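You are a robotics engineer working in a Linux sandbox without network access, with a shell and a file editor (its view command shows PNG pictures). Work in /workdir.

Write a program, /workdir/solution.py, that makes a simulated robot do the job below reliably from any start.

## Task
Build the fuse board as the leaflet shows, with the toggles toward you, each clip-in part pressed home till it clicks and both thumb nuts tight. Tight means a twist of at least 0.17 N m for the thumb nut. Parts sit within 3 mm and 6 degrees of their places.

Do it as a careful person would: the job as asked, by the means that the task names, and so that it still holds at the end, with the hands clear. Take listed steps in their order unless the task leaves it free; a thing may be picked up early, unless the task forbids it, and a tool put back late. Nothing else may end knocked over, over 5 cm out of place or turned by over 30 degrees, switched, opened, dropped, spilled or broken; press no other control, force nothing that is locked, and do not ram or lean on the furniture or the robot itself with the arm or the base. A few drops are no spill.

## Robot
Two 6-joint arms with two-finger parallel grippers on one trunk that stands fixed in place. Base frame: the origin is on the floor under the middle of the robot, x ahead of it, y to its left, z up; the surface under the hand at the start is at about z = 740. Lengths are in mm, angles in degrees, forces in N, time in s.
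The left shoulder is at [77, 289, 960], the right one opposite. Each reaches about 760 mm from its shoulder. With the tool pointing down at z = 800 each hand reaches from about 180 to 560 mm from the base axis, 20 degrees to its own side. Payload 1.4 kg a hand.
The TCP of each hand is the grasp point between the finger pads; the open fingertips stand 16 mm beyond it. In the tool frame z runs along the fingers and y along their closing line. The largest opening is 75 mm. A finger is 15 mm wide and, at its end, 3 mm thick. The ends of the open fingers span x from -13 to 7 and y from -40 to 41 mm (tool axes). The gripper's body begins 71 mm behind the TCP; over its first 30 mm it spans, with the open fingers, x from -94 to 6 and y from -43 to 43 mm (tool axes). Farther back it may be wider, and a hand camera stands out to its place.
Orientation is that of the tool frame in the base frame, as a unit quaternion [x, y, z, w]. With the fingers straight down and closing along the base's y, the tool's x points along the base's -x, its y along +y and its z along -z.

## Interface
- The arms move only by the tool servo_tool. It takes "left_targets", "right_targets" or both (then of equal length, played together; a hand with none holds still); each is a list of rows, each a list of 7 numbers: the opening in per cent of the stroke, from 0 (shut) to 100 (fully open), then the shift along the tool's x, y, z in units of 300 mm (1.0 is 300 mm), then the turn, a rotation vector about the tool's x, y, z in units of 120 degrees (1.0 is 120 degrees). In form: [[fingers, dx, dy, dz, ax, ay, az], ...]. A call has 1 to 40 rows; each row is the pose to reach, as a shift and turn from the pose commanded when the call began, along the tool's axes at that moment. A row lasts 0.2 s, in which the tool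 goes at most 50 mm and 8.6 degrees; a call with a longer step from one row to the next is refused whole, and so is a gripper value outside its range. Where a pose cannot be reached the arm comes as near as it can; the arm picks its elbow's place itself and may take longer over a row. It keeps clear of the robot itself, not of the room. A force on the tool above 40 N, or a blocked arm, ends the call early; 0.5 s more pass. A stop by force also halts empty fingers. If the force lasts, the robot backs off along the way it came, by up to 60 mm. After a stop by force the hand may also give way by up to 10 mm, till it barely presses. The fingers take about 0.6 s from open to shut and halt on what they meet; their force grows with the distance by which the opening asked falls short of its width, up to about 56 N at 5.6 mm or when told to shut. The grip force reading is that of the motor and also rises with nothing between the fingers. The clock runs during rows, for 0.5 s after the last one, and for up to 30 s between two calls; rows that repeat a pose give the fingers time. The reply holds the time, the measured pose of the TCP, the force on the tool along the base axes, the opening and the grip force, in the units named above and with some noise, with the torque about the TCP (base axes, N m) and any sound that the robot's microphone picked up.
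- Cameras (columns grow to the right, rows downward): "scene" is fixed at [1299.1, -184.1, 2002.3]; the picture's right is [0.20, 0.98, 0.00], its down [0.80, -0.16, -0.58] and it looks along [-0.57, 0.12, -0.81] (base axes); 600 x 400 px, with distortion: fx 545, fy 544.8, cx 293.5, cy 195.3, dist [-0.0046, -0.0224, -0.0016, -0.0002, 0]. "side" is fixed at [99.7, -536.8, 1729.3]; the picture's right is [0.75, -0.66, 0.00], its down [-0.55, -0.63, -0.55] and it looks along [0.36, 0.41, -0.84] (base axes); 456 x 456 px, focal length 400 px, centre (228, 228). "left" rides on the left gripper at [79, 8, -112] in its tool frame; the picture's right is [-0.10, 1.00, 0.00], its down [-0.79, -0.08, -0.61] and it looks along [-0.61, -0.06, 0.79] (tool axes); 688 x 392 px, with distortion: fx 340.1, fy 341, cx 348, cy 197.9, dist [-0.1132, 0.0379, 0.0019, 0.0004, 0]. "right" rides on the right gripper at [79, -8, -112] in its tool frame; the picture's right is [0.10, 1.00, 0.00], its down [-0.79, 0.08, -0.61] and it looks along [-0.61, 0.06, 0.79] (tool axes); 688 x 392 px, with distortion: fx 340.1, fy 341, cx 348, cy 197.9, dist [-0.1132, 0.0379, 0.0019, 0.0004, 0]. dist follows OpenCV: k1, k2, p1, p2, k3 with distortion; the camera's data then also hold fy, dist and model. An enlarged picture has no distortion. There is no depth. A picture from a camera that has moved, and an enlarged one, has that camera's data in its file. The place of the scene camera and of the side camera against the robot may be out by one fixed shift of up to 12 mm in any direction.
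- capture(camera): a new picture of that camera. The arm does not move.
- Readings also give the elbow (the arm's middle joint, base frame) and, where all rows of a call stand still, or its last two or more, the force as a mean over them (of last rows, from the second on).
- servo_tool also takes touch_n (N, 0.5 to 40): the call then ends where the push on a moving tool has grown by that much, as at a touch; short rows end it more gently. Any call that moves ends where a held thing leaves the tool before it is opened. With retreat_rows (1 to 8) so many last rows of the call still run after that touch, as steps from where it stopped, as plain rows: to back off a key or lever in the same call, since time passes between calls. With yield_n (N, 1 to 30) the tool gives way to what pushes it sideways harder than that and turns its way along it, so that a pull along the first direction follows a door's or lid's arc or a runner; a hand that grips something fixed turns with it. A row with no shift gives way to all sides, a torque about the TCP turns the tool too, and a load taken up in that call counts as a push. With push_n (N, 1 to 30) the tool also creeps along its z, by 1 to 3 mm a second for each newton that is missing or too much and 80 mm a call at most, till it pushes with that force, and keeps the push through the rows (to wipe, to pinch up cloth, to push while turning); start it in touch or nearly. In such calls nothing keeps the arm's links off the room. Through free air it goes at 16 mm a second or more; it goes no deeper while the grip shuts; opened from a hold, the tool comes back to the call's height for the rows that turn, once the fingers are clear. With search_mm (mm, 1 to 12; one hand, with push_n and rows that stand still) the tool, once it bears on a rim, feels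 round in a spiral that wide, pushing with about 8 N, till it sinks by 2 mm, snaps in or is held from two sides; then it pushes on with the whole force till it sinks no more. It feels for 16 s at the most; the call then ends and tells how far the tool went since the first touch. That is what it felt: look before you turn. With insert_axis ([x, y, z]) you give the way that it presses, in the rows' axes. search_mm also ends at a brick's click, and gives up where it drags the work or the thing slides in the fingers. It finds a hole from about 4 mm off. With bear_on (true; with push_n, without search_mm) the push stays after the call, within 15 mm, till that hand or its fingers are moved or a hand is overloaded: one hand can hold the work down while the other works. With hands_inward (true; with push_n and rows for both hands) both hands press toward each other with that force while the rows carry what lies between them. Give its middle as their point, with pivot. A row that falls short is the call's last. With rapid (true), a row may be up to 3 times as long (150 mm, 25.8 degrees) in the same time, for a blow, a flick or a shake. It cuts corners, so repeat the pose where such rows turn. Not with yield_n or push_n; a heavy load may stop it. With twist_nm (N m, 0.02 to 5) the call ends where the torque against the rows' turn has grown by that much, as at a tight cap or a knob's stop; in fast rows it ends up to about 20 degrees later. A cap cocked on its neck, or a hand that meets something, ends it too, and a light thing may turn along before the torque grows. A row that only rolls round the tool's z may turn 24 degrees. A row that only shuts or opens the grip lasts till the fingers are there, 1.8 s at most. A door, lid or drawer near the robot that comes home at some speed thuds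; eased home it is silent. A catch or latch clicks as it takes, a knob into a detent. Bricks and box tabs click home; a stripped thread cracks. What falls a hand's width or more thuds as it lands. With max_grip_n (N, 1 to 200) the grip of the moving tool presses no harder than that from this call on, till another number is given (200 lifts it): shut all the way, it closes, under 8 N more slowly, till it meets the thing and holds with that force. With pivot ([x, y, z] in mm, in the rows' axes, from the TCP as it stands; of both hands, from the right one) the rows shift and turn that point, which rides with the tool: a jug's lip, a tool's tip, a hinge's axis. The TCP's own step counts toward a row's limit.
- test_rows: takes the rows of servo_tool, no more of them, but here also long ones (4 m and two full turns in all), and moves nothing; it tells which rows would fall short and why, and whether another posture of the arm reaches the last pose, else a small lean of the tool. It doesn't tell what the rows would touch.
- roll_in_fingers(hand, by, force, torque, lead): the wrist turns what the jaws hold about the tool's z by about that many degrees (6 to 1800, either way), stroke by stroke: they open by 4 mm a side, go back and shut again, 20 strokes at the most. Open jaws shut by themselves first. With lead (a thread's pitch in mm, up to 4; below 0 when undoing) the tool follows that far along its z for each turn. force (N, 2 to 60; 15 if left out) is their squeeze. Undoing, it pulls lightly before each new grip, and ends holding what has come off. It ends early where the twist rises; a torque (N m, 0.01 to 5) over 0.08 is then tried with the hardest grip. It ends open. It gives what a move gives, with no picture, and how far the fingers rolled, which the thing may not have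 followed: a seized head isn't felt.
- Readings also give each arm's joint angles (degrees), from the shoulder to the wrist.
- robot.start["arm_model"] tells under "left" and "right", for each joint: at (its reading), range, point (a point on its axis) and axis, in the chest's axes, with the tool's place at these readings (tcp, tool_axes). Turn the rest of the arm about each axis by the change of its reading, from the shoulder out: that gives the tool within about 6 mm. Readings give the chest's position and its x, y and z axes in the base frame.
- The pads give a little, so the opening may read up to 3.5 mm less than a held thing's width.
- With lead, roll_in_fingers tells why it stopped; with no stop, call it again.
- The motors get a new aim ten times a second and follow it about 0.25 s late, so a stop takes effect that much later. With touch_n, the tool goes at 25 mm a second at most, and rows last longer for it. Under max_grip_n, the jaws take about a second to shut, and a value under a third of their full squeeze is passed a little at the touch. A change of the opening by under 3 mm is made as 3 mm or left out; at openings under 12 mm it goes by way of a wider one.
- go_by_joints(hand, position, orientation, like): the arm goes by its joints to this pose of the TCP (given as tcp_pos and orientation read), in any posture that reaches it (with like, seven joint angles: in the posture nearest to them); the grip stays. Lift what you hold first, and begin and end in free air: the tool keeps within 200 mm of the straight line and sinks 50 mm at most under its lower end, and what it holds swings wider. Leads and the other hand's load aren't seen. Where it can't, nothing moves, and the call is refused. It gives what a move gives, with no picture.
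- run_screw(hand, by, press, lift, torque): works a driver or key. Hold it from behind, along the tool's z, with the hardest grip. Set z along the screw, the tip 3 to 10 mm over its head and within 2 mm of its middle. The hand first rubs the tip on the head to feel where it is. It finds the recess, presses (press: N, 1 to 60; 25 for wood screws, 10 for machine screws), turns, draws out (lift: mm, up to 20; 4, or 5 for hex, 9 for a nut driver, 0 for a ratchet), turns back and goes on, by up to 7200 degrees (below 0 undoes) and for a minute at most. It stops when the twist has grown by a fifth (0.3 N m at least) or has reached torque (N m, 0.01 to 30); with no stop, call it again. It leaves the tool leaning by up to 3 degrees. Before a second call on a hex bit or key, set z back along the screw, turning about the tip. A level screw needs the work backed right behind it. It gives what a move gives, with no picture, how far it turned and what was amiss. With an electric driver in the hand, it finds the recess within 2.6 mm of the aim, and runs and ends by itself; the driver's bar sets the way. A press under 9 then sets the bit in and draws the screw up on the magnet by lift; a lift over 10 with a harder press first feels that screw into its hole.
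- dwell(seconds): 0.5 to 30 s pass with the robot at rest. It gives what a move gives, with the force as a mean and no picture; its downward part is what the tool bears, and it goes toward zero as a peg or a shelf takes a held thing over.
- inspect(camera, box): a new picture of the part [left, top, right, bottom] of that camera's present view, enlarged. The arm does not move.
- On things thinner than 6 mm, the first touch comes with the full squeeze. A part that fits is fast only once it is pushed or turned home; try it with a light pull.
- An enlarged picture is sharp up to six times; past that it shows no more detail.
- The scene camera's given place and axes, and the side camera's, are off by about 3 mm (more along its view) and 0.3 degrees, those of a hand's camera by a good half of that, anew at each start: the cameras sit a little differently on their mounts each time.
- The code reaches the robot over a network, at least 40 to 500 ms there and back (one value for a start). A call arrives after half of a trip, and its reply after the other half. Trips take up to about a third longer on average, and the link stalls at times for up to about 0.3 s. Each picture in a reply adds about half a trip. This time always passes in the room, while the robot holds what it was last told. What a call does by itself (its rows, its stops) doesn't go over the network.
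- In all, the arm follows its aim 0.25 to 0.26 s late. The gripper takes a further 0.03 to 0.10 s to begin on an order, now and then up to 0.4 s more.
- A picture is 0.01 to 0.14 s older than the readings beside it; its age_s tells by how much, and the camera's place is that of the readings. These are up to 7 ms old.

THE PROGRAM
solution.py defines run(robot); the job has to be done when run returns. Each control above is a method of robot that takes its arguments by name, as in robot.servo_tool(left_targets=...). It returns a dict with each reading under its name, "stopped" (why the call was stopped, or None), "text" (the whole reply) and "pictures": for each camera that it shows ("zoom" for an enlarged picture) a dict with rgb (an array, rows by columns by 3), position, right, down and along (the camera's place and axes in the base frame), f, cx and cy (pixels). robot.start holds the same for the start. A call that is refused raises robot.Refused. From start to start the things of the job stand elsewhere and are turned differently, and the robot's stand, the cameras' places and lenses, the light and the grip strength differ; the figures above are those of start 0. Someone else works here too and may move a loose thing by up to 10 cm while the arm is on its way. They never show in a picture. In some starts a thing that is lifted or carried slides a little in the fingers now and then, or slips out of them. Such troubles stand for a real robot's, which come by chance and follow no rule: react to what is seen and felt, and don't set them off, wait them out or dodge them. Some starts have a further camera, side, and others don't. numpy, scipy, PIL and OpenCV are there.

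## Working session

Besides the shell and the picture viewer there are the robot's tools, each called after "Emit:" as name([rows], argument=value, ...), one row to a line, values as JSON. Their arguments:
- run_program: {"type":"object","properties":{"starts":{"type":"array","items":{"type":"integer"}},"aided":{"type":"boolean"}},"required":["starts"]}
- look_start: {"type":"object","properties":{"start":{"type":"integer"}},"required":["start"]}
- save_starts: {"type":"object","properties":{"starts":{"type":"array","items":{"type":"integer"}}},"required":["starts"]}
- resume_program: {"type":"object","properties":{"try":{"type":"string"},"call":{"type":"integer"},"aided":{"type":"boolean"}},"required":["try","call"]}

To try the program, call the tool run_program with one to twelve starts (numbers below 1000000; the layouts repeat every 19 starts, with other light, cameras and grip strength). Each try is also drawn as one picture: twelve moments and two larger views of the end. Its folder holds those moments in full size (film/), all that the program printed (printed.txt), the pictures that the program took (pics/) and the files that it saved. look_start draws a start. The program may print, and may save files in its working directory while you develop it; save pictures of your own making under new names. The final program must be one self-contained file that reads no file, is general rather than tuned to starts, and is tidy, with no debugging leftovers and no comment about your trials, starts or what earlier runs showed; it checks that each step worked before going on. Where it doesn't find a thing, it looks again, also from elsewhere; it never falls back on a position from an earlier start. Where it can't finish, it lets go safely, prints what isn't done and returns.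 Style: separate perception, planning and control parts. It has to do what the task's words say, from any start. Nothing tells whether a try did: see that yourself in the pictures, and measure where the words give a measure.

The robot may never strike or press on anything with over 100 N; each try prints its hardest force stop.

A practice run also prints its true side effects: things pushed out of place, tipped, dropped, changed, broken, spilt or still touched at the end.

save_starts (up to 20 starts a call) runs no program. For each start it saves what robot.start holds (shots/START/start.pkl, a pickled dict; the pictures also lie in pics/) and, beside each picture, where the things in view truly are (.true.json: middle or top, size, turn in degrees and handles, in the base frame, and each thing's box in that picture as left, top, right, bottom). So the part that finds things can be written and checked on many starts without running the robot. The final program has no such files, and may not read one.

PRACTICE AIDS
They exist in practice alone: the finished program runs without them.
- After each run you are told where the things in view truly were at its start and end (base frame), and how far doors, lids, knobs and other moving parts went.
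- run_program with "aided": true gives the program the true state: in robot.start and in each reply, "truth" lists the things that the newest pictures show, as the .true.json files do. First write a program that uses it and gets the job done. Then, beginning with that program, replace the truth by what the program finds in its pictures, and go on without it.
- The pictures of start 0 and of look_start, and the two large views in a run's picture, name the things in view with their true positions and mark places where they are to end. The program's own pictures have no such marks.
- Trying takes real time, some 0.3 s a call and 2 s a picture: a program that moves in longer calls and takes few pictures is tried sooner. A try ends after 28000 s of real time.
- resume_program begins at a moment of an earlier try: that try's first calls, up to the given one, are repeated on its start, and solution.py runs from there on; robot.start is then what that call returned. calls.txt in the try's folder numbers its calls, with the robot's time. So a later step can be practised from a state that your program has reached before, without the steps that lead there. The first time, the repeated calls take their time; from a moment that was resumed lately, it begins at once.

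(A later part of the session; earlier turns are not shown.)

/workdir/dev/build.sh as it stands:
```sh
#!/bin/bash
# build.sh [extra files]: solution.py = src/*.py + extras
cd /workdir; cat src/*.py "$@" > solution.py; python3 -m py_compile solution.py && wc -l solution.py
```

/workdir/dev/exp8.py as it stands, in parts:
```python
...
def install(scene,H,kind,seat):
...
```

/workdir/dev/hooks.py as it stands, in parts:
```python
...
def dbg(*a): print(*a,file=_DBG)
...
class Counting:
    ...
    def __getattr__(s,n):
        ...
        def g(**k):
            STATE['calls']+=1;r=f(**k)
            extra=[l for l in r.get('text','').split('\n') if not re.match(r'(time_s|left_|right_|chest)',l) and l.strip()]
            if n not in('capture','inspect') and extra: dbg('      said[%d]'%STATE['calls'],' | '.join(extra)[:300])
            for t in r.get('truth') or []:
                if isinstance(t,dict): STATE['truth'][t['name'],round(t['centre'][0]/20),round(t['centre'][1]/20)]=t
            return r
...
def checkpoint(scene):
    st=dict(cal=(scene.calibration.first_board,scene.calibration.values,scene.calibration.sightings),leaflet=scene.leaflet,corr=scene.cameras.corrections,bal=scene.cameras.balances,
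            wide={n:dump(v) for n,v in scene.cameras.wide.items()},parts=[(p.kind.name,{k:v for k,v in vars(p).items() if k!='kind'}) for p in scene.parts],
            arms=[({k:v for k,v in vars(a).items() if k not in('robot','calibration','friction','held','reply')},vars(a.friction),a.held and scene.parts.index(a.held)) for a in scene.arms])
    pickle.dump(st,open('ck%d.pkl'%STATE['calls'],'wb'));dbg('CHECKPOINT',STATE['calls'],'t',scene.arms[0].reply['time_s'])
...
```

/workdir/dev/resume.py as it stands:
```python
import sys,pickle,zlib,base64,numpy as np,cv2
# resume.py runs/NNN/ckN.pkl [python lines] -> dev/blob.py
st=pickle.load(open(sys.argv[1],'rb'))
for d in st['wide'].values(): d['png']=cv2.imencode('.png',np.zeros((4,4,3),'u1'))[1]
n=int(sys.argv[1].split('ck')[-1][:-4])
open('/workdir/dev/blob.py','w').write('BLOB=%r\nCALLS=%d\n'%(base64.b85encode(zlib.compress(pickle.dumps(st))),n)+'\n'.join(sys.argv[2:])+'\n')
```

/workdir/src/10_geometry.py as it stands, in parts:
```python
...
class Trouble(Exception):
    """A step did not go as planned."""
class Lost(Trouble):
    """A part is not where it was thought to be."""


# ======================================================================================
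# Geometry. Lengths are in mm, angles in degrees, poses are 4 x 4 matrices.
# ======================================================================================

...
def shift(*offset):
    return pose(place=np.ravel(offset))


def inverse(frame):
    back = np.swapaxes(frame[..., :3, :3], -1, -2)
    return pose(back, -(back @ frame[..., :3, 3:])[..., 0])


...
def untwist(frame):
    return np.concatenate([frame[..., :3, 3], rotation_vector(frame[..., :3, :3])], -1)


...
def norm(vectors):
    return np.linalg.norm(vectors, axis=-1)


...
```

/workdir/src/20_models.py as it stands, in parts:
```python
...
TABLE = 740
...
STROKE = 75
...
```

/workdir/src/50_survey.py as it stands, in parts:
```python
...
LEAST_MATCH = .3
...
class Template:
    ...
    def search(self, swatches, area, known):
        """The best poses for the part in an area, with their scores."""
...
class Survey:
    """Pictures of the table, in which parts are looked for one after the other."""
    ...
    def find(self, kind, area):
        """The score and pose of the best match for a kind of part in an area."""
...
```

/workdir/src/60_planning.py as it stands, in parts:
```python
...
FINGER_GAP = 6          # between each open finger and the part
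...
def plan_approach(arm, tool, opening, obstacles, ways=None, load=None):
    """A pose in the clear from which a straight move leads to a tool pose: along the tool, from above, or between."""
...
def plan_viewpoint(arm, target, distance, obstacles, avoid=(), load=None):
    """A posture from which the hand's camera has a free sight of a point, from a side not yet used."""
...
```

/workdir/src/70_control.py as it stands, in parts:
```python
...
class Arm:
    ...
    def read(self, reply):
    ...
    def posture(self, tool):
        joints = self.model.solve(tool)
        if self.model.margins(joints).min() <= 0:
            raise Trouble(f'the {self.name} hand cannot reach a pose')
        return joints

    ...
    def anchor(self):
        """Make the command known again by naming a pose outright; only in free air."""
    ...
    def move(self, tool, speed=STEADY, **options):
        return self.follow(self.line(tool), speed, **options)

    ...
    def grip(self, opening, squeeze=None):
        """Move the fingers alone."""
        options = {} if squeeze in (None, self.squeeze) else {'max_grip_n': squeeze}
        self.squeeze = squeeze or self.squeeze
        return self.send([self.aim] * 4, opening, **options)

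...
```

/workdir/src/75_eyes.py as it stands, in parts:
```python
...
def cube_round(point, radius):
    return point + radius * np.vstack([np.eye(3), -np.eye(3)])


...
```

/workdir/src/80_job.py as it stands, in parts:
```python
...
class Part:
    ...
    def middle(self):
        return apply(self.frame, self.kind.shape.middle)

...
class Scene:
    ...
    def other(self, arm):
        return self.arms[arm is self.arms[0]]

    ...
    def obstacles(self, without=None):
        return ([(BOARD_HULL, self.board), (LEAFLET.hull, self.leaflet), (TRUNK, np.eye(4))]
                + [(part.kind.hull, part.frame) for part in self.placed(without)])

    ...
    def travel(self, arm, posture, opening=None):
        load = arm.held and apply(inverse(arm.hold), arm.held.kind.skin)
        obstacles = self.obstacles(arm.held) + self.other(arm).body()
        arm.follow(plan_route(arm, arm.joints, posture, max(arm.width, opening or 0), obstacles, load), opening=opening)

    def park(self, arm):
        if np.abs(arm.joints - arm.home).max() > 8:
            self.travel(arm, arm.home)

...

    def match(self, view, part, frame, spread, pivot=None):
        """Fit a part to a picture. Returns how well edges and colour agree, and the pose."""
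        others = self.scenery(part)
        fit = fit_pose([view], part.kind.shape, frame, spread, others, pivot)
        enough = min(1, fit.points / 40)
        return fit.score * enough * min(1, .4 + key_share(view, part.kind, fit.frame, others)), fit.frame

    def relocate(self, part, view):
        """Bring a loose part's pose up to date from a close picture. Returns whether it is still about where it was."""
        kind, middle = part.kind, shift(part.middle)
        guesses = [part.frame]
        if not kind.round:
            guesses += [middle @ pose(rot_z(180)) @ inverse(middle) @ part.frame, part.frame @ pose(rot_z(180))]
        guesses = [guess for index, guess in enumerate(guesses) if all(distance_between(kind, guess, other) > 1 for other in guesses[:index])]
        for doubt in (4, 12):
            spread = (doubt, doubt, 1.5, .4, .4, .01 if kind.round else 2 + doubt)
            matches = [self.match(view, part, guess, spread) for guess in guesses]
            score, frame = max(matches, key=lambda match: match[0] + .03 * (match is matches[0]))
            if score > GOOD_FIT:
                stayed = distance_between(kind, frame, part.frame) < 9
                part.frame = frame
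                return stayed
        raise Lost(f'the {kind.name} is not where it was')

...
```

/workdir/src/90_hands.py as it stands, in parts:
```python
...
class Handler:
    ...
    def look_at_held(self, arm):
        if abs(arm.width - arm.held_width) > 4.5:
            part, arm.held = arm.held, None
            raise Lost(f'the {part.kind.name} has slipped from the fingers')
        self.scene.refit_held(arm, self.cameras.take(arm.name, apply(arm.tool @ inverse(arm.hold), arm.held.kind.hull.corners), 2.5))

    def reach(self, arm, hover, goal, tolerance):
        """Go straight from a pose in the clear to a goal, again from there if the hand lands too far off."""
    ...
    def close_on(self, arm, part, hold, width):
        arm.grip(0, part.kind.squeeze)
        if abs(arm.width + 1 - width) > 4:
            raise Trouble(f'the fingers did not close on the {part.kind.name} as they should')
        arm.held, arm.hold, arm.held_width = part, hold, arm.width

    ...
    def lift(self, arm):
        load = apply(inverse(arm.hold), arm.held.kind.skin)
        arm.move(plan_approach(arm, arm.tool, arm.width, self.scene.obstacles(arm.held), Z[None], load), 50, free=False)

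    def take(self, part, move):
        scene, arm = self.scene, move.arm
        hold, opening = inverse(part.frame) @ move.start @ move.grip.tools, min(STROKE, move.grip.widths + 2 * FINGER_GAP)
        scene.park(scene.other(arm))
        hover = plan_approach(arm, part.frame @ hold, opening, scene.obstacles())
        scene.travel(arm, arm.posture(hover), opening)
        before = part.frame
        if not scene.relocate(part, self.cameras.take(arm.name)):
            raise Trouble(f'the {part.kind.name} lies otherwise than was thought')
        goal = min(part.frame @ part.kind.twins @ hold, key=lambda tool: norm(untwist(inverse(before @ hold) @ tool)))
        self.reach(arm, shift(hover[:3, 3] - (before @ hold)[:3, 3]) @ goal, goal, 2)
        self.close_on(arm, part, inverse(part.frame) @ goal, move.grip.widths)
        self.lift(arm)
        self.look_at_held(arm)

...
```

```bash
cd /workdir; ls runs runs/013_start0 | head -80; cat runs/013_start0/dbg.txt | cut -c1-250
```

```text
runs:
002_start0
003_start0
004_start0
005_start0
006_start1
006_start10
006_start18
006_start2
007_start0
008_start0
009_start1
010_start0
011_start1
012_start0
012_start10
012_start14
012_start15
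012_start17
012_start3
012_start4
012_start7
012_start8
012_start9
013_start0

runs/013_start0:
calls.txt
ck82.pkl
dbg.txt
film
film.png
pics
printed.txt
solution.py
survey82.pkl
v001.jpg
v002.jpg
v003.jpg
      said[2] left joints allow a turn about the tool's z of: [120.0, -120.0]
      said[3] left joints allow a turn about the tool's z of: [120.0, -130.0]
      said[5] right joints allow a turn about the tool's z of: [120.0, -120.0]
      said[7] left joints allow a turn about the tool's z of: [120.0, -120.0]
      said[8] left joints allow a turn about the tool's z of: [120.0, -120.0]
      said[10] left joints allow a turn about the tool's z of: [40.0, -200.0]
      said[12] left joints allow a turn about the tool's z of: [190.0, -50.0]
      said[13] left joints allow a turn about the tool's z of: [190.0, -40.0]
      said[15] left joints allow a turn about the tool's z of: [80.0, -160.0]
      said[16] left joints allow a turn about the tool's z of: [20.0, -10.0]
      said[18] left joints allow a turn about the tool's z of: [20.0, -30.0]
      said[20] left joints allow a turn about the tool's z of: [120.0, -120.0]
      said[22] left joints allow a turn about the tool's z of: [120.0, -120.0]
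      said[23] left joints allow a turn about the tool's z of: [120.0, -130.0]
      said[24] right joints allow a turn about the tool's z of: [120.0, -120.0]
      said[25] right joints allow a turn about the tool's z of: [120.0, -120.0]
      said[27] right joints allow a turn about the tool's z of: [200.0, -40.0]
      said[29] right joints allow a turn about the tool's z of: [60.0, -180.0]
      said[30] right joints allow a turn about the tool's z of: [40.0, -200.0]
      said[32] right joints allow a turn about the tool's z of: [160.0, -80.0]
      said[33] right joints allow a turn about the tool's z of: [20.0, -20.0]
      said[35] right joints allow a turn about the tool's z of: [40.0, -20.0]
      said[37] right joints allow a turn about the tool's z of: [110.0, -120.0]
      said[39] right joints allow a turn about the tool's z of: [120.0, -120.0]
      said[40] right joints allow a turn about the tool's z of: [130.0, -120.0]
      said[55] left joints allow a turn about the tool's z of: [120.0, -120.0]
      said[57] left joints allow a turn about the tool's z of: [120.0, -120.0]
      said[59] left joints allow a turn about the tool's z of: [120.0, -120.0]
      said[61] left joints allow a turn about the tool's z of: [190.0, -50.0]
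      said[63] left joints allow a turn about the tool's z of: [70.0, -170.0]
      said[64] left joints allow a turn about the tool's z of: [50.0, -190.0]
      said[66] left joints allow a turn about the tool's z of: [150.0, -90.0]
      said[68] left joints allow a turn about the tool's z of: [120.0, -130.0]
      said[69] right joints allow a turn about the tool's z of: [120.0, -120.0]
      said[71] right joints allow a turn about the tool's z of: [120.0, -120.0]
      said[73] right joints allow a turn about the tool's z of: [120.0, -120.0]
      said[75] right joints allow a turn about the tool's z of: [50.0, -190.0]
      said[77] right joints allow a turn about the tool's z of: [170.0, -70.0]
      said[78] right joints allow a turn about the tool's z of: [190.0, -50.0]
      said[80] right joints allow a turn about the tool's z of: [90.0, -150.0]
      said[82] right joints allow a turn about the tool's z of: [130.0, -120.0]
stock [('hoho', 680, 385), ('clco', 467, 284), ('blsw', 372, -523), ('resw', 706, -394), ('pubr', 437, -271), ('grbr', 507, -345), ('orbr', 447, -208), ('yebr', 463, -447), ('blbr', 481, -397), ('blbr', 590, -390), ('grba', 339, -160), ('blba', 273, 
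CHECKPOINT 82 t 109.7
STEP 0 blue terminal bar
MOVE blue terminal bar right hand over 5.5 grip [ 10.6 -15.   11.8] [0. 1. 0.] [-1.  0.  0.] 23.6 goal [341.4  -6.5 930. ]
      said[83] right joints allow a turn about the tool's z of: [210.0, -40.0]
      follow r 200 miss [-0.13, -0.16, -0.07, 0.01, -0.25, -0.24] [0.9 0.4 0.5]
    match blue terminal bar 0.70 key 0.98 [-1.6  1.1  0.5 -0.4  0.2  0.4] v001
    match blue terminal bar 0.45 key 0.98 [ 6.4  0.6 -0.3  0.   0.1  0.4] v002
      said[85] right joints allow a turn about the tool's z of: [210.0, -40.0]
      follow r 90 miss [0.18, -0.1, -0.02, 0.03, -0.02, 0.04] [0.2 0.8 0.4]
      said[86] right joints allow a turn about the tool's z of: [210.0, -40.0]
      follow r 25 miss [0.3, 0.56, 0.18, 0.14, 0.26, 0.32] [-3.4 -0.6 -1.9]
      said[87] right joints allow a turn about the tool's z of: [210.0, -40.0]
      follow r 90 miss [-0.36, 0.03, -0.49, 0.34, -0.25, -0.04] [ 1.8 -0.1  1.3]
      said[88] right joints allow a turn about the tool's z of: [210.0, -40.0]
      follow r 25 miss [-0.11, 0.06, 0.07, -0.07, -0.13, 0.02] [-0.5 -0.2 -0.5]
    settle 2 [ 0.2  0.5  0.5 -0.1 -0.1  0.1]
      said[89] right joints allow a turn about the tool's z of: [210.0, -40.0]
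      follow r 40 miss [0.02, -0.17, -0.21, 0.43, -0.02, 0.05] [0.3 0.3 1.1]
    reach [-0.3 -0.3 -1.1 -0.1 -0.   0. ] q [ 15.  14. 149.  18.  90. -71.]
      said[90] right joints allow a turn about the tool's z of: [210.0, -40.0]
    grip right (0, 200) 23.0 56.0
      said[91] right joints allow a turn about the tool's z of: [210.0, -40.0]
      follow r 50 miss [0.07, 0.06, -0.16, 0.0, 0.0, 0.07] [0.9 0.5 0.3]
    match blue terminal bar 0.57 key 0.96 [-0.  -0.5  1.  -2.3  0.4 -0.1] v003
```

View /workdir/start0/pics/000_scene.png

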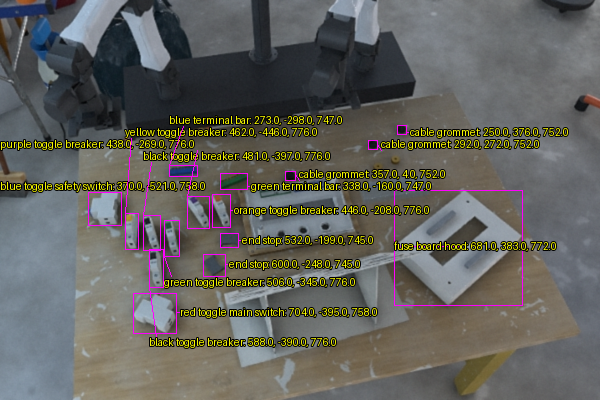

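```bash
cd /workdir; cat dev/tools.py dev/plan.py dev/det.py dev/par.sh
```

```text
import pickle,json,sys,time,glob,os
for _f in sorted(glob.glob('/workdir/src/*.py')): exec(compile(open(_f).read(),_f,'exec'))
np.set_printoptions(precision=2,suppress=True,linewidth=200)
sys.path.insert(0,'/workdir/dev');from mont import mont
def load(path):
    p=json.load(open(path+'.json'));p={k:(np.array(v) if isinstance(v,list) else v) for k,v in p.items()};p['rgb']=cv2.imread(path+'.png')[...,::-1].copy();return p
def draw(view,outs,scale=2,gain=1.4,crop=False):
    im=cv2.resize(np.clip(view.raw[...,::-1]*gain,0,255).astype('u1'),None,fx=scale,fy=scale,interpolation=cv2.INTER_CUBIC)
    for o in outs:
        for p,w in zip(o.pixels,o.weights): cv2.circle(im,tuple(np.round(((p+.5)*scale-.5)*16).astype(int)),14,(0,0,255) if w==1 else (255,0,255),-1,cv2.LINE_AA,4)
    if crop:
        P=np.vstack([o.pixels for o in outs])*scale;a=np.maximum(P.min(0)-20,0).astype(int);b=(P.max(0)+20).astype(int);im=im[a[1]:b[1],a[0]:b[0]]
    return im
def wire(im,view,shape,T,col=(0,0,255),scale=1):
    P=apply(T,shape.corners)
    for a,b in shape.ends:
        S=np.linspace(P[a],P[b],12);S=S[apply(inverse(view.frame),S)[:,2]>20]
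        if len(S)>1: cv2.polylines(im,[np.round(((view.project(S)+.5)*scale-.5)*16).astype(np.int32)],False,col,1,cv2.LINE_AA,4)
def em(J,off,st,w,prior,x0,sigmas):
    x=np.zeros(J.shape[1])
    for s in sigmas:
        d=off-(J@x)[:,None];k=st*np.exp(-.5*(d/s)**2);t=k.sum(1);W=w*t/(t+.15)/s**2*.3
        r=(k*d).sum(1)/(t+1e-9)
        x=x+np.linalg.solve((J.T*W)@J+np.diag(prior),J.T@(W*r)-prior*(x+x0))
    return x,np.sum(w*t)/w.sum(),(J.T*W)@J
def coarse(view,shape,T,sig,blur,reach=14,n=4000,others=()):
    o=Outline(view,shape,T,others,count=300);piv=T@shift(shape.middle);J=o.motion(T,piv)
    R=o.responses(reach,blur);R=R**2/(R**2+.15**2)*o.weights[:,None]
    rng=np.random.default_rng(0);xs=rng.normal(size=(n,6))*sig
    for it in range(5):
        idx=np.clip(np.round(xs@J.T/blur).astype(int)+reach,0,2*reach);sc=R[np.arange(len(J)),idx].sum(1)
        best=xs[np.argsort(-sc)[:40]];xs=np.vstack([best,np.repeat(best,30,0)+rng.normal(size=(1200,6))*np.array(sig)*.35*.7**it])
    return piv@twist(best[0])@inverse(piv)@T
def refine(view,shape,T,sig,steps=((2,8),(1,6),(1,4)),others=()):
    for blur,reach in steps:
        o=Outline(view,shape,T,others);piv=T@shift(shape.middle);J=o.motion(T,piv)
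        x,sc,H=em(J,*o.candidates(reach,blur),o.weights,1/np.array(sig,float)**2,np.zeros(6),np.geomspace(reach*blur/2.5,blur*.8,10))
        T=piv@twist(x)@inverse(piv)@T
    return T,sc
def bundle(build,p,views,Ts,free,steps,sig=(20,20,20,3,3,3),count=900,psig=3.):
    for blur,reach in steps:
        shape=build(p);dV=[(build({**p,k:p[k]+.01}).corners-shape.corners)/.01 for k in free]
        Js,offs,sts,ws=[],[],[],[];n=len(free)
        for i,(v,T) in enumerate(zip(views,Ts)):
            o=Outline(v,shape,T,count=count);Jp=o.motion(T,T);e=shape.ends[o.edge]
            J=np.zeros((len(Jp),n+6*len(views)));J[:,n+6*i:n+6*i+6]=Jp
            for k,d in enumerate(dV): J[:,k]=np.sum(Jp[:,:3]*(d[e[:,0]]*(1-o.share[:,None])+d[e[:,1]]*o.share[:,None]),1)
            a,b=o.candidates(reach,blur);Js.append(J);offs.append(a);sts.append(b);ws.append(o.weights)
        prior=1/np.r_[np.full(n,psig),np.tile(sig,len(views))]**2
        x,sc,H=em(np.vstack(Js),np.vstack(offs),np.vstack(sts),np.concatenate(ws),prior,0,np.geomspace(reach*blur/2.5,blur*.9,12))
        p={**p,**{k:p[k]+x[i] for i,k in enumerate(free)}};Ts=[T@twist(x[n+6*i:n+6*i+6]) for i,T in enumerate(Ts)]
    sd=np.sqrt(np.diag(np.linalg.inv(H+np.diag(prior))))
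    print('score %.2f'%sc,' '.join('%s=%.2f(%.2f)'%(k,p[k],sd[i]) for i,k in enumerate(free)))
    return p,Ts
def undump(d):
    v=View.__new__(View);v.raw=cv2.imdecode(d['png'],1);v.valid=cv2.imdecode(d['valid'],0);v.slopes={}
    for k in ('f','centre','frame','balance','size','margin','name'): setattr(v,k,d[k])
    v.camera=v.name;v.blockers=[(Shape([Solid(p,*np.split(c,2)) for p,c in sh]),fr) for sh,fr in d['blockers']];return v
def bgr(v,g=115): return np.clip(v.raw[...,::-1]*v.balance[::-1]*g,0,255).astype('u1')
def truth(s):
    T={}
    for f in glob.glob(f'/workdir/shots/{s%19}/pics/*.true.json'):
        for t in json.load(open(f))['things']: T[(t['name'],*t['centre'])]=t
    return list(T.values())
DATA={1:'011_start1',**{s:'012_start%d'%s for s in (0,3,4,7,8,9,10,14,15,17)}}
def survey_data(s):
    L=pickle.load(open(f'/workdir/dev/data/{s}.pkl','rb'))
    return [undump(e[1]) for e in L if e[0]=='survey'],[e for e in L if e[0]=='board'][0][1]
KINDS=list(dict.fromkeys(k for k,_ in ASSEMBLY));COUNT={k:sum(a is k for a,_ in ASSEMBLY) for k in KINDS}
def true_of(s,kind):
    w=kind.name.split();return [t for t in truth(s) if w[0] in t['name'] and w[-1] in t['name']]
exec(open('/workdir/dev/tools.py').read())
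KN={k.name:k for k in KINDS+[LEAFLET]}
class FA:
    def __init__(s,name,model): s.name=name;s.side=SIDES[name];s.model=model;s.home=solve_joints(s.side,pose(pointing_down(20*s.side),(290,400*s.side,985)));s.joints=s.home;s.opening=75
def world(s):
    L=pickle.load(open(f'dev/data/{s}.pkl','rb'));_,B,vals=L[-1];C=Calibration(B);models,_=C.unpack(vals)
    F=[(KN[n],T) for n,T in pickle.load(open(f'dev/data/found{s}.pkl','rb'))]
    return [FA(n,models[SIDES[n]]) for n in SIDES],B,F[0][1],[Part(k,T) for k,T in F[1:]]
if __name__=='__main__':
  for s in map(int,sys.argv[1:]):
    arms,B,LF,parts=world(s);area=B[:2,3:]+[[-300,400],[-600,600]];t0=time.time();txt=[]
    obs=lambda w:[(BOARD_HULL,B),(LEAFLET.hull,LF),(TRUNK,np.eye(4))]+[(p.kind.hull,p.frame) for p in parts if p is not w]
    for kind,seat in ASSEMBLY:
        seat=B@seat;line=kind.name[:2]+kind.name.split()[-1][:2]+':';cands=[p for p in parts if p.kind is kind and not p.seated]
        if not cands: txt.append(line+'absent');continue
        held=None
        for it in range(4):
            ms=[]
            for p in cands:
                tk=[held] if held else [Options.at(a,kind,grips_of(kind),p.frame,obs(p)) for a in arms]
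                m=plan_move(kind,tk,arms,seat,area,obs(p))
                if m: ms.append((m.cost,m,p))
            if not ms: line+='FAIL(%d,%d)'%tuple(cands[0].middle[:2])+('nogrip' if not any(len(t.frames) for t in tk) else '');p=cands[0];break
            c,m,p=min(ms,key=lambda m:m[0]);cands=[p];line+='%s%s%.0f'%(m.arm.name[0].upper(),m.action.split()[-1][0],c);p.frame=m.goal;held=None
            if m.action=='seat': break
            if m.action=='hand over':
                g=m.second_grip;held=Options(arms[m.arm is arms[0]],Grips(g.tools[None],np.array([g.widths]),np.array([g.costs])),m.goal[None],np.array([[g.costs]]))
        p.frame=seat;p.seated=True;txt.append(line)
    print(s,' '.join(txt),'%.0fs'%(time.time()-t0),flush=True)
exec(open('/workdir/dev/tools.py').read())
CORE=np.array([(x,y,TABLE) for x in np.linspace(240,700,20) for y in np.linspace(-480,480,41)])
def rebalance(V,B):
    known=[(BOARD_HULL,B),(TRUNK,np.eye(4))]
    for name in {v.name for v in V}:
        bal=wood_balance(np.vstack([v.lookup(v.raw,v.project(CORE[Swatch(v,known).at(CORE)!=UNSEEN])).reshape(-1,3) for v in V if v.name==name]))
        for v in V:
            if v.name==name: v.balance=bal
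ORDER=[HOOD,RED_SWITCH,BLUE_SWITCH,PURPLE_BREAKER,ORANGE_BREAKER,GREEN_BREAKER,YELLOW_BREAKER,GREEN_BAR,BLUE_BAR,BLACK_BREAKER,GROMMET,NUT,END_STOP,COVER]
if __name__=='__main__':
  for s in map(int,sys.argv[1:]):
    V,B=survey_data(s);t=time.time()
    if os.environ.get('NOSIDE'): V=[v for v in V if v.name!='side']
    rebalance(V,B);S=Survey(V,[(BOARD_HULL,B),(TRUNK,np.eye(4))])
    LF=find_leaflet(S.best_views(LEAFLET.shape,B@shift(0,225,0),5),B);S.accept(LEAFLET,LF);area=B[:2,3:]+[[-300,400],[-600,600]]
    print(s,(LF[:2,3]-B[:2,3]).round(),round(heading(LF[:3,0])),'%.0fs'%(time.time()-t),end=' ');found=[(LEAFLET,LF)]
    R=S.find_all([k for k,_ in ASSEMBLY],area);found+=[r[:2] for r in R]
    for k in ORDER:
        tr=true_of(s,k);txt=[]
        for kk,T,sc in R:
            if kk is not k: continue
            m=apply(T,k.shape.middle);e=min([norm(m-t['centre']) for t in tr]) if tr else -1
            txt.append('%d'%(sc*100)+('(%d%s)'%(e,'!!!'*int(e>8)) if e>5 else ''))
        txt+=['NONE']*(COUNT[k]-len(txt))
        if os.environ.get('FP'): txt.append('f%d'%(S.find(k,area)[0]*100))
        print(k.name[:2]+k.name.split()[-1][:2],'/'.join(txt),end=' ')
    print('%.0fs'%(time.time()-t),flush=True);pickle.dump([(k.name,T) for k,T in found],open(f'dev/data/found{s}.pkl','wb'))
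    v=View(pickle.load(open(f'shots/{s}/start.pkl','rb'))['pictures']['scene']);v.frame=V[0].frame;v.balance=V[0].balance;im=bgr(v)
    for k,T in found: wire(im,v,k.hull if k is not LEAFLET else k.shape,T,(0,0,255) if k in(COVER,NUT,LEAFLET) else (0,255,0))
    cv2.imwrite(f'/tmp/lab{s}.png',im)
#!/bin/bash
export OMP_NUM_THREADS=1 OPENBLAS_NUM_THREADS=1
(python3 $1 1 0 3 4 7 8 > /tmp/l1.txt 2>&1 & python3 $1 9 10 14 15 17 > /tmp/l2.txt 2>&1; wait); cat /tmp/l1.txt /tmp/l2.txt
```

```bash
cd /workdir; python3 - <<'E'
import re
s=open('src/90_hands.py').read()
old=s[s.index("        hold, opening = inverse(part.frame) @ move.start"):s.index("        self.lift(arm)\n        self.look_at_held(arm)")]
new='''        hold, opening = move.grip.tools, min(STROKE, move.grip.widths + 2 * FINGER_GAP)
        part.frame = move.start
        scene.park(scene.other(arm))
        hover = plan_approach(arm, part.frame @ hold, opening, scene.obstacles())
        scene.travel(arm, arm.posture(hover), opening)
        if not scene.relocate(part, self.cameras.take(arm.name)):
            raise Trouble(f'the {part.kind.name} lies otherwise than was thought')
        part.frame = min(part.frame @ part.kind.twins, key=lambda frame: norm(untwist(inverse(move.start) @ frame)))
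        goal = part.frame @ hold
        self.reach(arm, shift(hover[:3, 3] - (move.start @ hold)[:3, 3]) @ goal, goal, 2)
        self.close_on(arm, part, hold, move.grip.widths)
'''
s=s.replace(old,new);open('src/90_hands.py','w').write(s)
h=open('dev/hooks.py').read()
h=h.replace("r'(time_s|left_|right_|chest)'","r'(time_s|left_|right_|chest|left joints allow|right joints allow)'")
open('dev/hooks.py','w').write(h)
E
python3 dev/resume.py runs/013_start0/ck82.pkl "STEPS=range(0,9)"; dev/build.sh dev/hooks.py dev/exp8.py dev/blob.py; head -c 600 runs/013_start0/calls.txt; sed -n 80,86p runs/013_start0/calls.txt | cut -c1-200
```

```text
1989 solution.py
1 0.8 s go_by_joints
2 3.6 s servo_tool
3 4.7 s servo_tool
4 5.5 s go_by_joints
5 8.1 s servo_tool
6 8.3 s inspect
7 12.7 s servo_tool
8 14.8 s servo_tool
9 14.8 s capture
10 19.0 s servo_tool
11 19.0 s capture
12 23.9 s servo_tool
13 25.3 s servo_tool
14 25.3 s capture
15 29.8 s servo_tool
16 32.6 s servo_tool
17 32.6 s capture
18 36.3 s servo_tool
19 36.3 s capture
20 41.0 s servo_tool
21 41.1 s capture
22 43.7 s servo_tool
23 46.1 s servo_tool
24 48.7 s servo_tool
25 50.6 s servo_tool
26 50.7 s capture
27 54.8 s servo_tool
28 54.9 s capture
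29 59.6 s servo_tool
30 61.2 s servo_tool
31 61.3 80 132.4 s servo_tool
81 132.4 s capture
82 135.9 s servo_tool
83 157.5 s servo_tool
84 157.5 s capture
85 159.9 s servo_tool
86 161.9 s servo_tool
```

Emit:
resume_program(try="013_start0", call=82, aided=true)

```text
start 0: the program crashed; ended at 162 s after 11 calls; force stops 0; side effects: none; picture: runs/014_start0/film.png
truly, at the start (base frame, mm): fuse board hood middle [681.0, 383.0, 772.0], turned -62.0 degrees; red toggle main switch middle [704.0, -395.0, 758.0], turned 148.0 degrees; blue toggle safety switch middle [370.0, -521.0, 758.0], turned -96.0 degrees; green toggle breaker middle [506.0, -345.0, 776.0], turned -84.0 degrees; orange toggle breaker middle [446.0, -208.0, 776.0], turned -77.0 degrees; black toggle breaker middle [481.0, -397.0, 776.0], turned -81.0 degrees; black toggle breaker middle [588.0, -390.0, 776.0], turned -90.0 degrees; purple toggle breaker middle [438.0, -269.0, 776.0], turned -67.0 degrees; yellow toggle breaker middle [462.0, -446.0, 776.0], turned -97.0 degrees; end stop middle [600.0, -248.0, 745.0], turned -64.0 degrees; end stop middle [532.0, -199.0, 745.0], turned 172.0 degrees; blue terminal bar middle [273.0, -298.0, 747.0], turned -94.0 degrees; green terminal bar middle [338.0, -160.0, 747.0], turned -74.0 degrees; cable grommet middle [292.0, 272.0, 752.0], turned 15.0 degrees; cable grommet middle [250.0, 376.0, 752.0], turned 55.0 degrees; cable grommet middle [357.0, 4.0, 752.0], turned 35.0 degrees
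truly, at the end (base frame, mm): fuse board hood middle [681.0, 383.0, 772.0], turned -62.0 degrees; red toggle main switch middle [704.0, -395.0, 758.0], turned 148.0 degrees; blue toggle safety switch middle [370.0, -521.0, 758.0], turned -96.0 degrees; green toggle breaker middle [506.0, -345.0, 776.0], turned -84.0 degrees; orange toggle breaker middle [446.0, -208.0, 776.0], turned -77.0 degrees; black toggle breaker middle [481.0, -397.0, 776.0], turned -81.0 degrees; black toggle breaker middle [588.0, -390.0, 776.0], turned -90.0 degrees; purple toggle breaker middle [438.0, -269.0, 776.0], turned -67.0 degrees; yellow toggle breaker middle [462.0, -446.0, 776.0], turned -97.0 degrees; end stop middle [600.0, -248.0, 745.0], turned -64.0 degrees; end stop middle [532.0, -199.0, 745.0], turned 172.0 degrees; blue terminal bar middle [310.0, -200.0, 747.0], turned -78.0 degrees; green terminal bar middle [339.0, -160.0, 747.0], turned -74.0 degrees; cable grommet middle [292.0, 272.0, 752.0], turned 15.0 degrees; cable grommet middle [250.0, 376.0, 752.0], turned 55.0 degrees; cable grommet middle [357.0, 4.0, 752.0], turned 35.0 degrees
Traceback (most recent call last):
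  File "solution.py", line 1984, in run
    install(scene,H,kind,seat)
    ~~~~~~~^^^^^^^^^^^^^^^^^^^
  File "solution.py", line 1973, in install
    else: H.hand_over(m.arm,m.goal,m.second_grip)
          ~~~~~~~~~~~^^^^^^^^^^^^^^^^^^^^^^^^^^^^
  File "solution.py", line 1822, in hand_over
    scene.travel(giver, giver.posture(frame @ giver.hold))
    ~~~~~~~~~~~~^^^^^^^^^^^^^^^^^^^^^^^^^^^^^^^^^^^^^^^^^^
  File "solution.py", line 1635, in travel
    arm.follow(plan_route(arm, arm.joints, posture, max(arm.width, opening or 0), obstacles, load), opening=opening)
    ~~~~~~~~~~^^^^^^^^^^^^^^^^^^^^^^^^^^^^^^^^^^^^^^^^^^^^^^^^^^^^^^^^^^^^^^^^^^^^^^^^^^^^^^^^^^^^^^^^^^^^^^^^^^^^^^
  File "solution.py", line 1888, in new
    r=old(*a,**k)
  File "solution.py", line 1484, in follow
    said = self.send(aims, opening)
  File "solution.py", line 1454, in send
    raise Trouble(self.reply['stopped'])
<run_path>.Trouble: stopped in row 8 (right hand): the held thing left the tool; the commanded pose is now the measured one
```

```bash
cd /workdir; cat runs/014_start0/dbg.txt | cut -c1-250; cat runs/014_start0/calls.txt | tail -12
```

```text
CHECKPOINT 82 t 0
STEP 0 blue terminal bar
MOVE blue terminal bar right hand over 5.5 grip [ 10.6 -15.   11.8] [0. 1. 0.] [-1.  0.  0.] 23.6 goal [341.4  -6.5 930. ]
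      follow r 200 miss [-0.07, 0.0, -0.23, 0.39, -0.23, -0.14] [0.  0.4 0.6]
    match blue terminal bar 0.72 key 0.98 [-1.6  1.1  0.6 -0.4  0.3  0.4] v001
    match blue terminal bar 0.44 key 0.98 [ 6.5  0.6 -0.1 -0.   0.   0.5] v002
      follow r 90 miss [0.18, -0.13, -0.13, -0.1, 0.21, 0.13] [1.7 0.5 0.9]
      follow r 25 miss [0.11, 0.34, 0.29, -0.08, 0.08, 0.09] [-2.6 -0.5 -1.8]
      follow r 90 miss [-0.27, -0.35, -0.41, 0.14, -0.0, -0.28] [ 3.4 -0.2  2.4]
      follow r 25 miss [0.2, 0.11, -0.05, -0.19, 0.29, 0.39] [ 0.7  0.1 -0.1]
    settle 2 [-0.2 -0.7  0.1  0.2  0.2  0.2]
      follow r 40 miss [0.01, 0.2, -0.28, 0.35, -0.15, -0.04] [-0.   0.4 -0.1]
    reach [-0.4  0.   0.1 -0.3 -0.1 -0. ] q [ 15.  14. 149.  18.  90. -71.]
    grip right (0, 200) 23.0 55.9
      follow r 50 miss [-0.38, -0.12, 0.01, -0.11, -0.36, -0.24] [ 0.6 -0.1  0. ]
    match blue terminal bar 0.56 key 0.97 [ 0.2 -0.5  0.3 -1.7  0.5 -0.1] v003
      said[93] stopped in row 8 (right hand): the held thing left the tool; the commanded pose is now the measured one
82 135.9 s servo_tool
83 142.4 s servo_tool
84 142.5 s capture
85 144.8 s servo_tool
86 146.8 s servo_tool
87 148.9 s servo_tool
88 150.9 s servo_tool
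89 154.3 s servo_tool
90 155.9 s servo_tool
91 159.0 s servo_tool
92 159.1 s inspect
93 162.1 s servo_tool
```

View /workdir/runs/014_start0/v003.jpg

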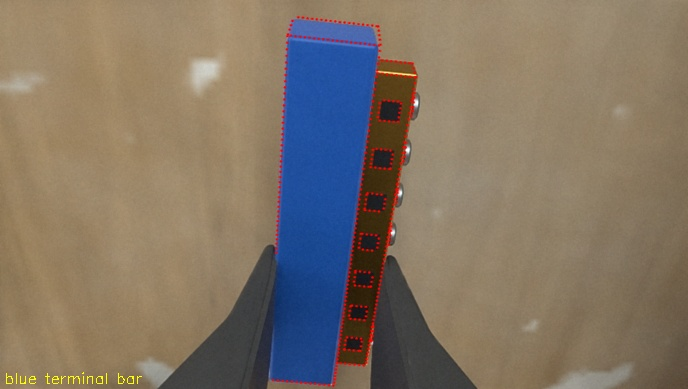

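View /workdir/runs/014_start0/film.png

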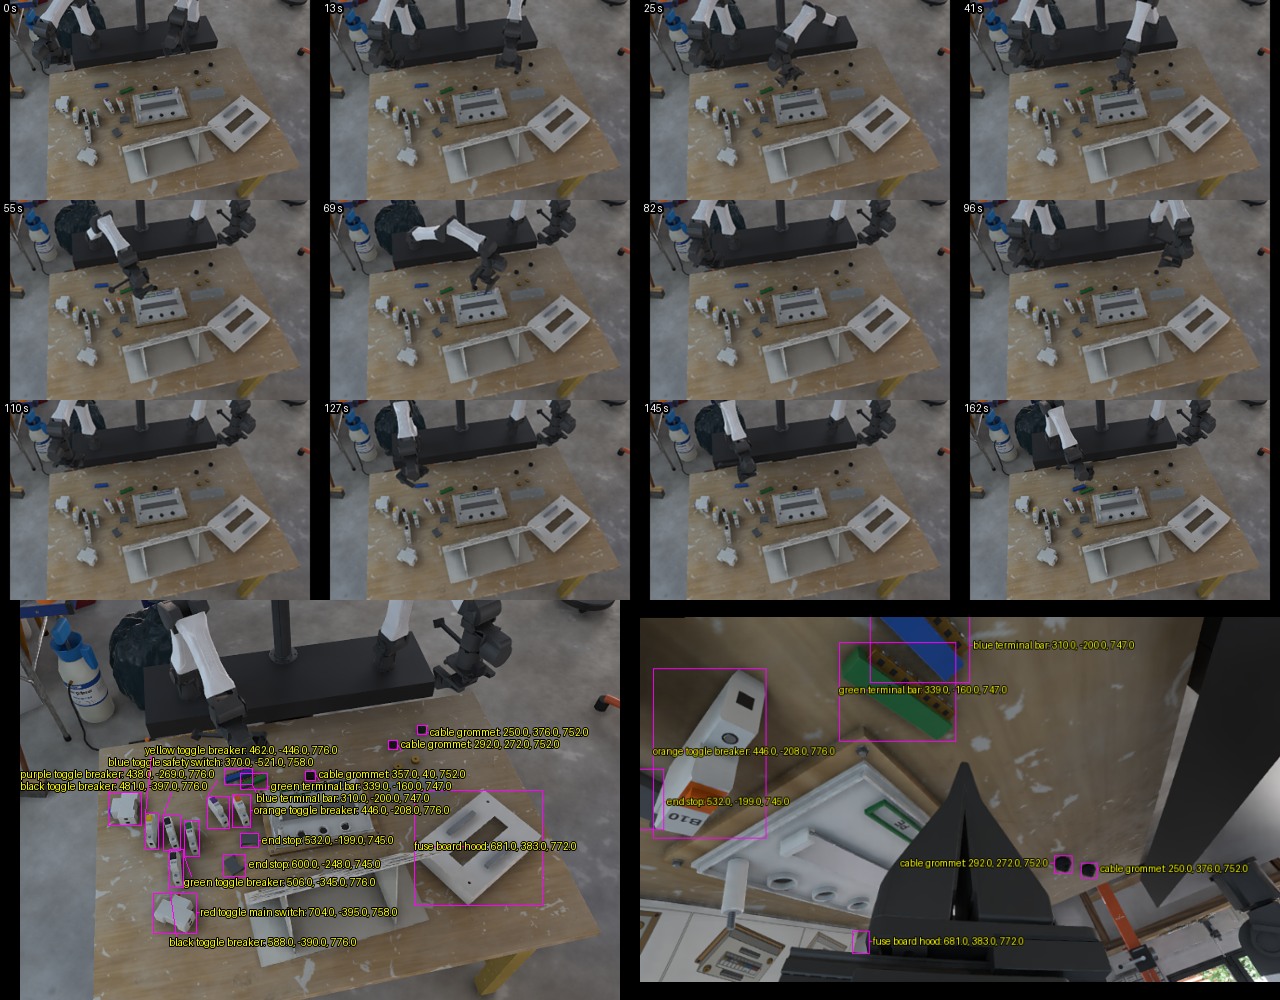

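```bash
cd /workdir; ls runs/014_start0 runs/014_start0/film runs/014_start0/pics; cat runs/014_start0/printed.txt | tail -20
```

```text
runs/014_start0:
calls.txt
ck82.pkl
dbg.txt
film
film.png
pics
printed.txt
solution.py
v001.jpg
v002.jpg
v003.jpg

runs/014_start0/film:
00_0s.png
01_13s.png
02_25s.png
03_41s.png
04_55s.png
05_69s.png
06_82s.png
07_96s.png
08_110s.png
09_127s.png
10_145s.png
11_162s.png

runs/014_start0/pics:
104_right.json
104_right.png
114_zoom.json
114_zoom.png
  File "solution.py", line 1984, in run
    install(scene,H,kind,seat)
    ~~~~~~~^^^^^^^^^^^^^^^^^^^
  File "solution.py", line 1973, in install
    else: H.hand_over(m.arm,m.goal,m.second_grip)
          ~~~~~~~~~~~^^^^^^^^^^^^^^^^^^^^^^^^^^^^
  File "solution.py", line 1822, in hand_over
    scene.travel(giver, giver.posture(frame @ giver.hold))
    ~~~~~~~~~~~~^^^^^^^^^^^^^^^^^^^^^^^^^^^^^^^^^^^^^^^^^^
  File "solution.py", line 1635, in travel
    arm.follow(plan_route(arm, arm.joints, posture, max(arm.width, opening or 0), obstacles, load), opening=opening)
    ~~~~~~~~~~^^^^^^^^^^^^^^^^^^^^^^^^^^^^^^^^^^^^^^^^^^^^^^^^^^^^^^^^^^^^^^^^^^^^^^^^^^^^^^^^^^^^^^^^^^^^^^^^^^^^^^
  File "solution.py", line 1888, in new
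    r=old(*a,**k)
  File "solution.py", line 1484, in follow
    said = self.send(aims, opening)
  File "solution.py", line 1454, in send
    raise Trouble(self.reply['stopped'])
<run_path>.Trouble: stopped in row 8 (right hand): the held thing left the tool; the commanded pose is now the measured one
```

```bash
cd /workdir; cat > solution.py <<'E'
import numpy as np,cv2
def run(robot):
    ims=[]
    def snap(r,tag):
        p=robot.inspect(camera='right',box=[200,100,500,330])['pictures']['zoom']['rgb'][...,::-1]
        ims.append(cv2.resize(p,(400,300)));print(tag,r['right_width'],r['right_gripper_force'],r['stopped'])
    snap(robot.start,'0')
    for k in range(2): snap(robot.dwell(seconds=6),'dwell')
    for k in range(3):
        snap(robot.servo_tool(right_targets=[[0,0,0,-i*3/300,0,0,0] for i in range(1,11)]),'up')
    cv2.imwrite('m.jpg',np.vstack([np.hstack(ims[:3]),np.hstack(ims[3:6])]))
E
```

```text
(no output)
```

Emit:
resume_program(try="014_start0", call=92, aided=true)

```text
start 0: the program ran to its end; ended at 180 s after 11 calls; force stops 0; side effects: fuse neutral is still touched; picture: runs/015_start0/film.png
truly, at the start (base frame, mm): fuse board hood middle [681.0, 383.0, 772.0], turned -62.0 degrees; red toggle main switch middle [704.0, -395.0, 758.0], turned 148.0 degrees; blue toggle safety switch middle [370.0, -521.0, 758.0], turned -96.0 degrees; green toggle breaker middle [506.0, -345.0, 776.0], turned -84.0 degrees; orange toggle breaker middle [446.0, -208.0, 776.0], turned -77.0 degrees; black toggle breaker middle [481.0, -397.0, 776.0], turned -81.0 degrees; black toggle breaker middle [588.0, -390.0, 776.0], turned -90.0 degrees; purple toggle breaker middle [438.0, -269.0, 776.0], turned -67.0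 degrees; yellow toggle breaker middle [462.0, -446.0, 776.0], turned -97.0 degrees; end stop middle [600.0, -248.0, 745.0], turned -64.0 degrees; end stop middle [532.0, -199.0, 745.0], turned 172.0 degrees; blue terminal bar middle [273.0, -298.0, 747.0], turned -94.0 degrees; green terminal bar middle [338.0, -160.0, 747.0], turned -74.0 degrees; cable grommet middle [292.0, 272.0, 752.0], turned 15.0 degrees; cable grommet middle [250.0, 376.0, 752.0], turned 55.0 degrees; cable grommet middle [357.0, 4.0, 752.0], turned 35.0 degrees
truly, at the end (base frame, mm): fuse board hood middle [681.0, 383.0, 772.0], turned -62.0 degrees; red toggle main switch middle [704.0, -395.0, 758.0], turned 148.0 degrees; blue toggle safety switch middle [370.0, -521.0, 758.0], turned -96.0 degrees; green toggle breaker middle [506.0, -345.0, 776.0], turned -84.0 degrees; orange toggle breaker middle [446.0, -208.0, 776.0], turned -77.0 degrees; black toggle breaker middle [481.0, -397.0, 776.0], turned -81.0 degrees; black toggle breaker middle [588.0, -390.0, 776.0], turned -90.0 degrees; purple toggle breaker middle [438.0, -269.0, 776.0], turned -67.0 degrees; yellow toggle breaker middle [462.0, -446.0, 776.0], turned -97.0 degrees; end stop middle [600.0, -248.0, 745.0], turned -64.0 degrees; end stop middle [532.0, -199.0, 745.0], turned 172.0 degrees; blue terminal bar middle [273.0, -300.0, 874.0], turned -94.0 degrees; green terminal bar middle [338.0, -160.0, 747.0], turned -74.0 degrees; cable grommet middle [292.0, 272.0, 752.0], turned 15.0 degrees; cable grommet middle [250.0, 376.0, 752.0], turned 55.0 degrees; cable grommet middle [357.0, 4.0, 752.0], turned 35.0 degrees
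0 23.0 56.0 None
dwell 23.0 55.7 None
dwell 23.0 56.3 None
up 23.0 55.9 None
up 23.0 56.4 None
up 23.0 56.2 None
```

View /workdir/runs/015_start0/m.jpg

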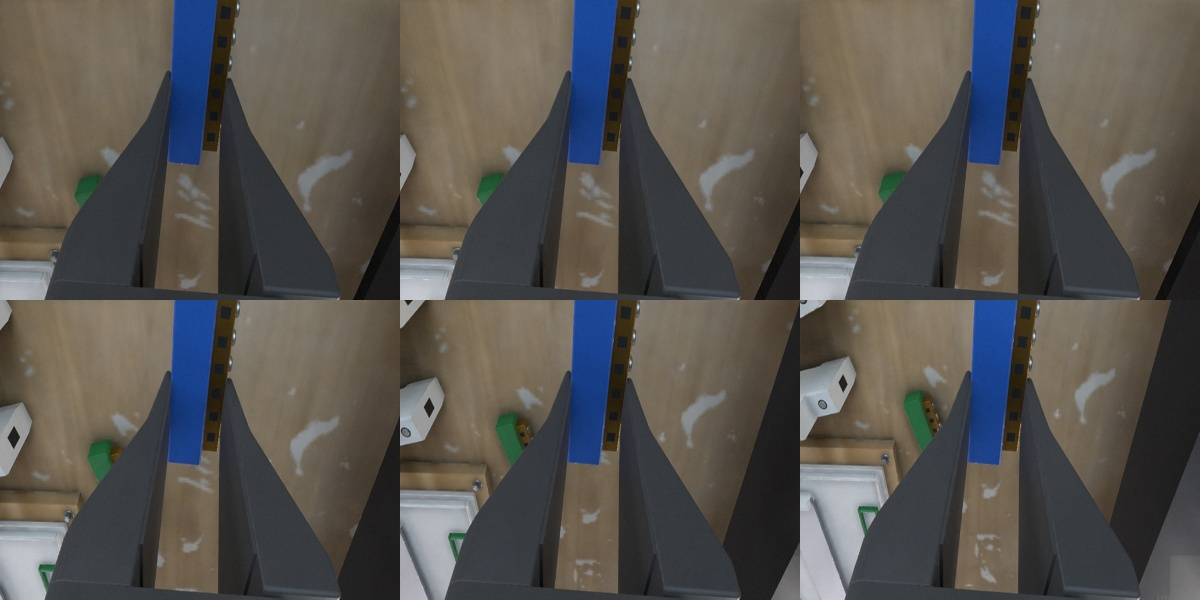

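```bash
cd /workdir; python3 - <<'E'
s=open('src/10_geometry.py').read()
s=s.replace('''    """A part is not where it was thought to be."""
''','''    """A part is not where it was thought to be."""

    def __init__(self, part, how):
        super().__init__(f'the {part.kind.name} {how}')
        self.part = part
''')
open('src/10_geometry.py','w').write(s)
s=open('src/80_job.py').read()
s=s.replace("raise Lost(f'the {kind.name} is not where it was')","raise Lost(part, 'is not where it was')")
s=s.replace('''    def match(self, view, part, frame, spread, pivot=None):''','''    def search(self, part):
        """Find a part anew near its last place."""
        spot, eyes = np.r_[part.middle[:2], TABLE + 15], []
        arm = self.arms[int(spot[1] < 0)]
        self.parts.remove(part)
        views = []
        for _ in range(3):
            self.travel(arm, plan_viewpoint(arm, spot, 270, self.obstacles(), eyes))
            views.append(self.cameras.take(arm.name))
            eyes.append(views[-1].frame[:3, 3])
        views += [self.cameras.take(name, cube_round(spot, 170), 6) for name in self.cameras.fixed]
        score, frame = Survey(views, self.obstacles()).find(part.kind, spot[:2, None] + [-150, 150])
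        if score < LEAST_MATCH:
            raise Trouble(f'the {part.kind.name} is not to be found')
        part.frame = frame
        self.parts.append(part)

    def match(self, view, part, frame, spread, pivot=None):''')
open('src/80_job.py','w').write(s)
s=open('src/90_hands.py').read()
s=s.replace("raise Lost(f'the {part.kind.name} has slipped from the fingers')","raise Lost(part, 'has slipped from the fingers')")
open('src/90_hands.py','w').write(s)
s=open('src/70_control.py').read()
s=s.replace('''                raise Trouble(self.reply['stopped'])''','''                if self.held and 'left the tool' in self.reply['stopped']:
                    part, self.held = self.held, None
                    part.frame = self.tool @ inverse(self.hold)
                    raise Lost(part, 'has slipped from the fingers')
                raise Trouble(self.reply['stopped'])''')
open('src/70_control.py','w').write(s)
s=open('dev/exp8.py').read()
s=s.replace('''        install(scene,H,kind,seat)
''','''        for tr in range(4):
            try: install(scene,H,kind,seat);break
            except Lost as e:
                dbg('LOST',e,e.part.middle)
                for a in scene.arms:
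                    if not a.aim_known: a.anchor()
                    if not a.held and a.width<5: a.grip(40)
                scene.search(e.part);dbg('FOUND',e.part.middle,e.part.frame[2,:3]);checkpoint(scene)
''')
open('dev/exp8.py','w').write(s)
E
python3 dev/resume.py runs/013_start0/ck82.pkl "STEPS=range(0,9);VERB=1"; dev/build.sh dev/hooks.py dev/exp8.py dev/blob.py
```

```text
2021 solution.py
```

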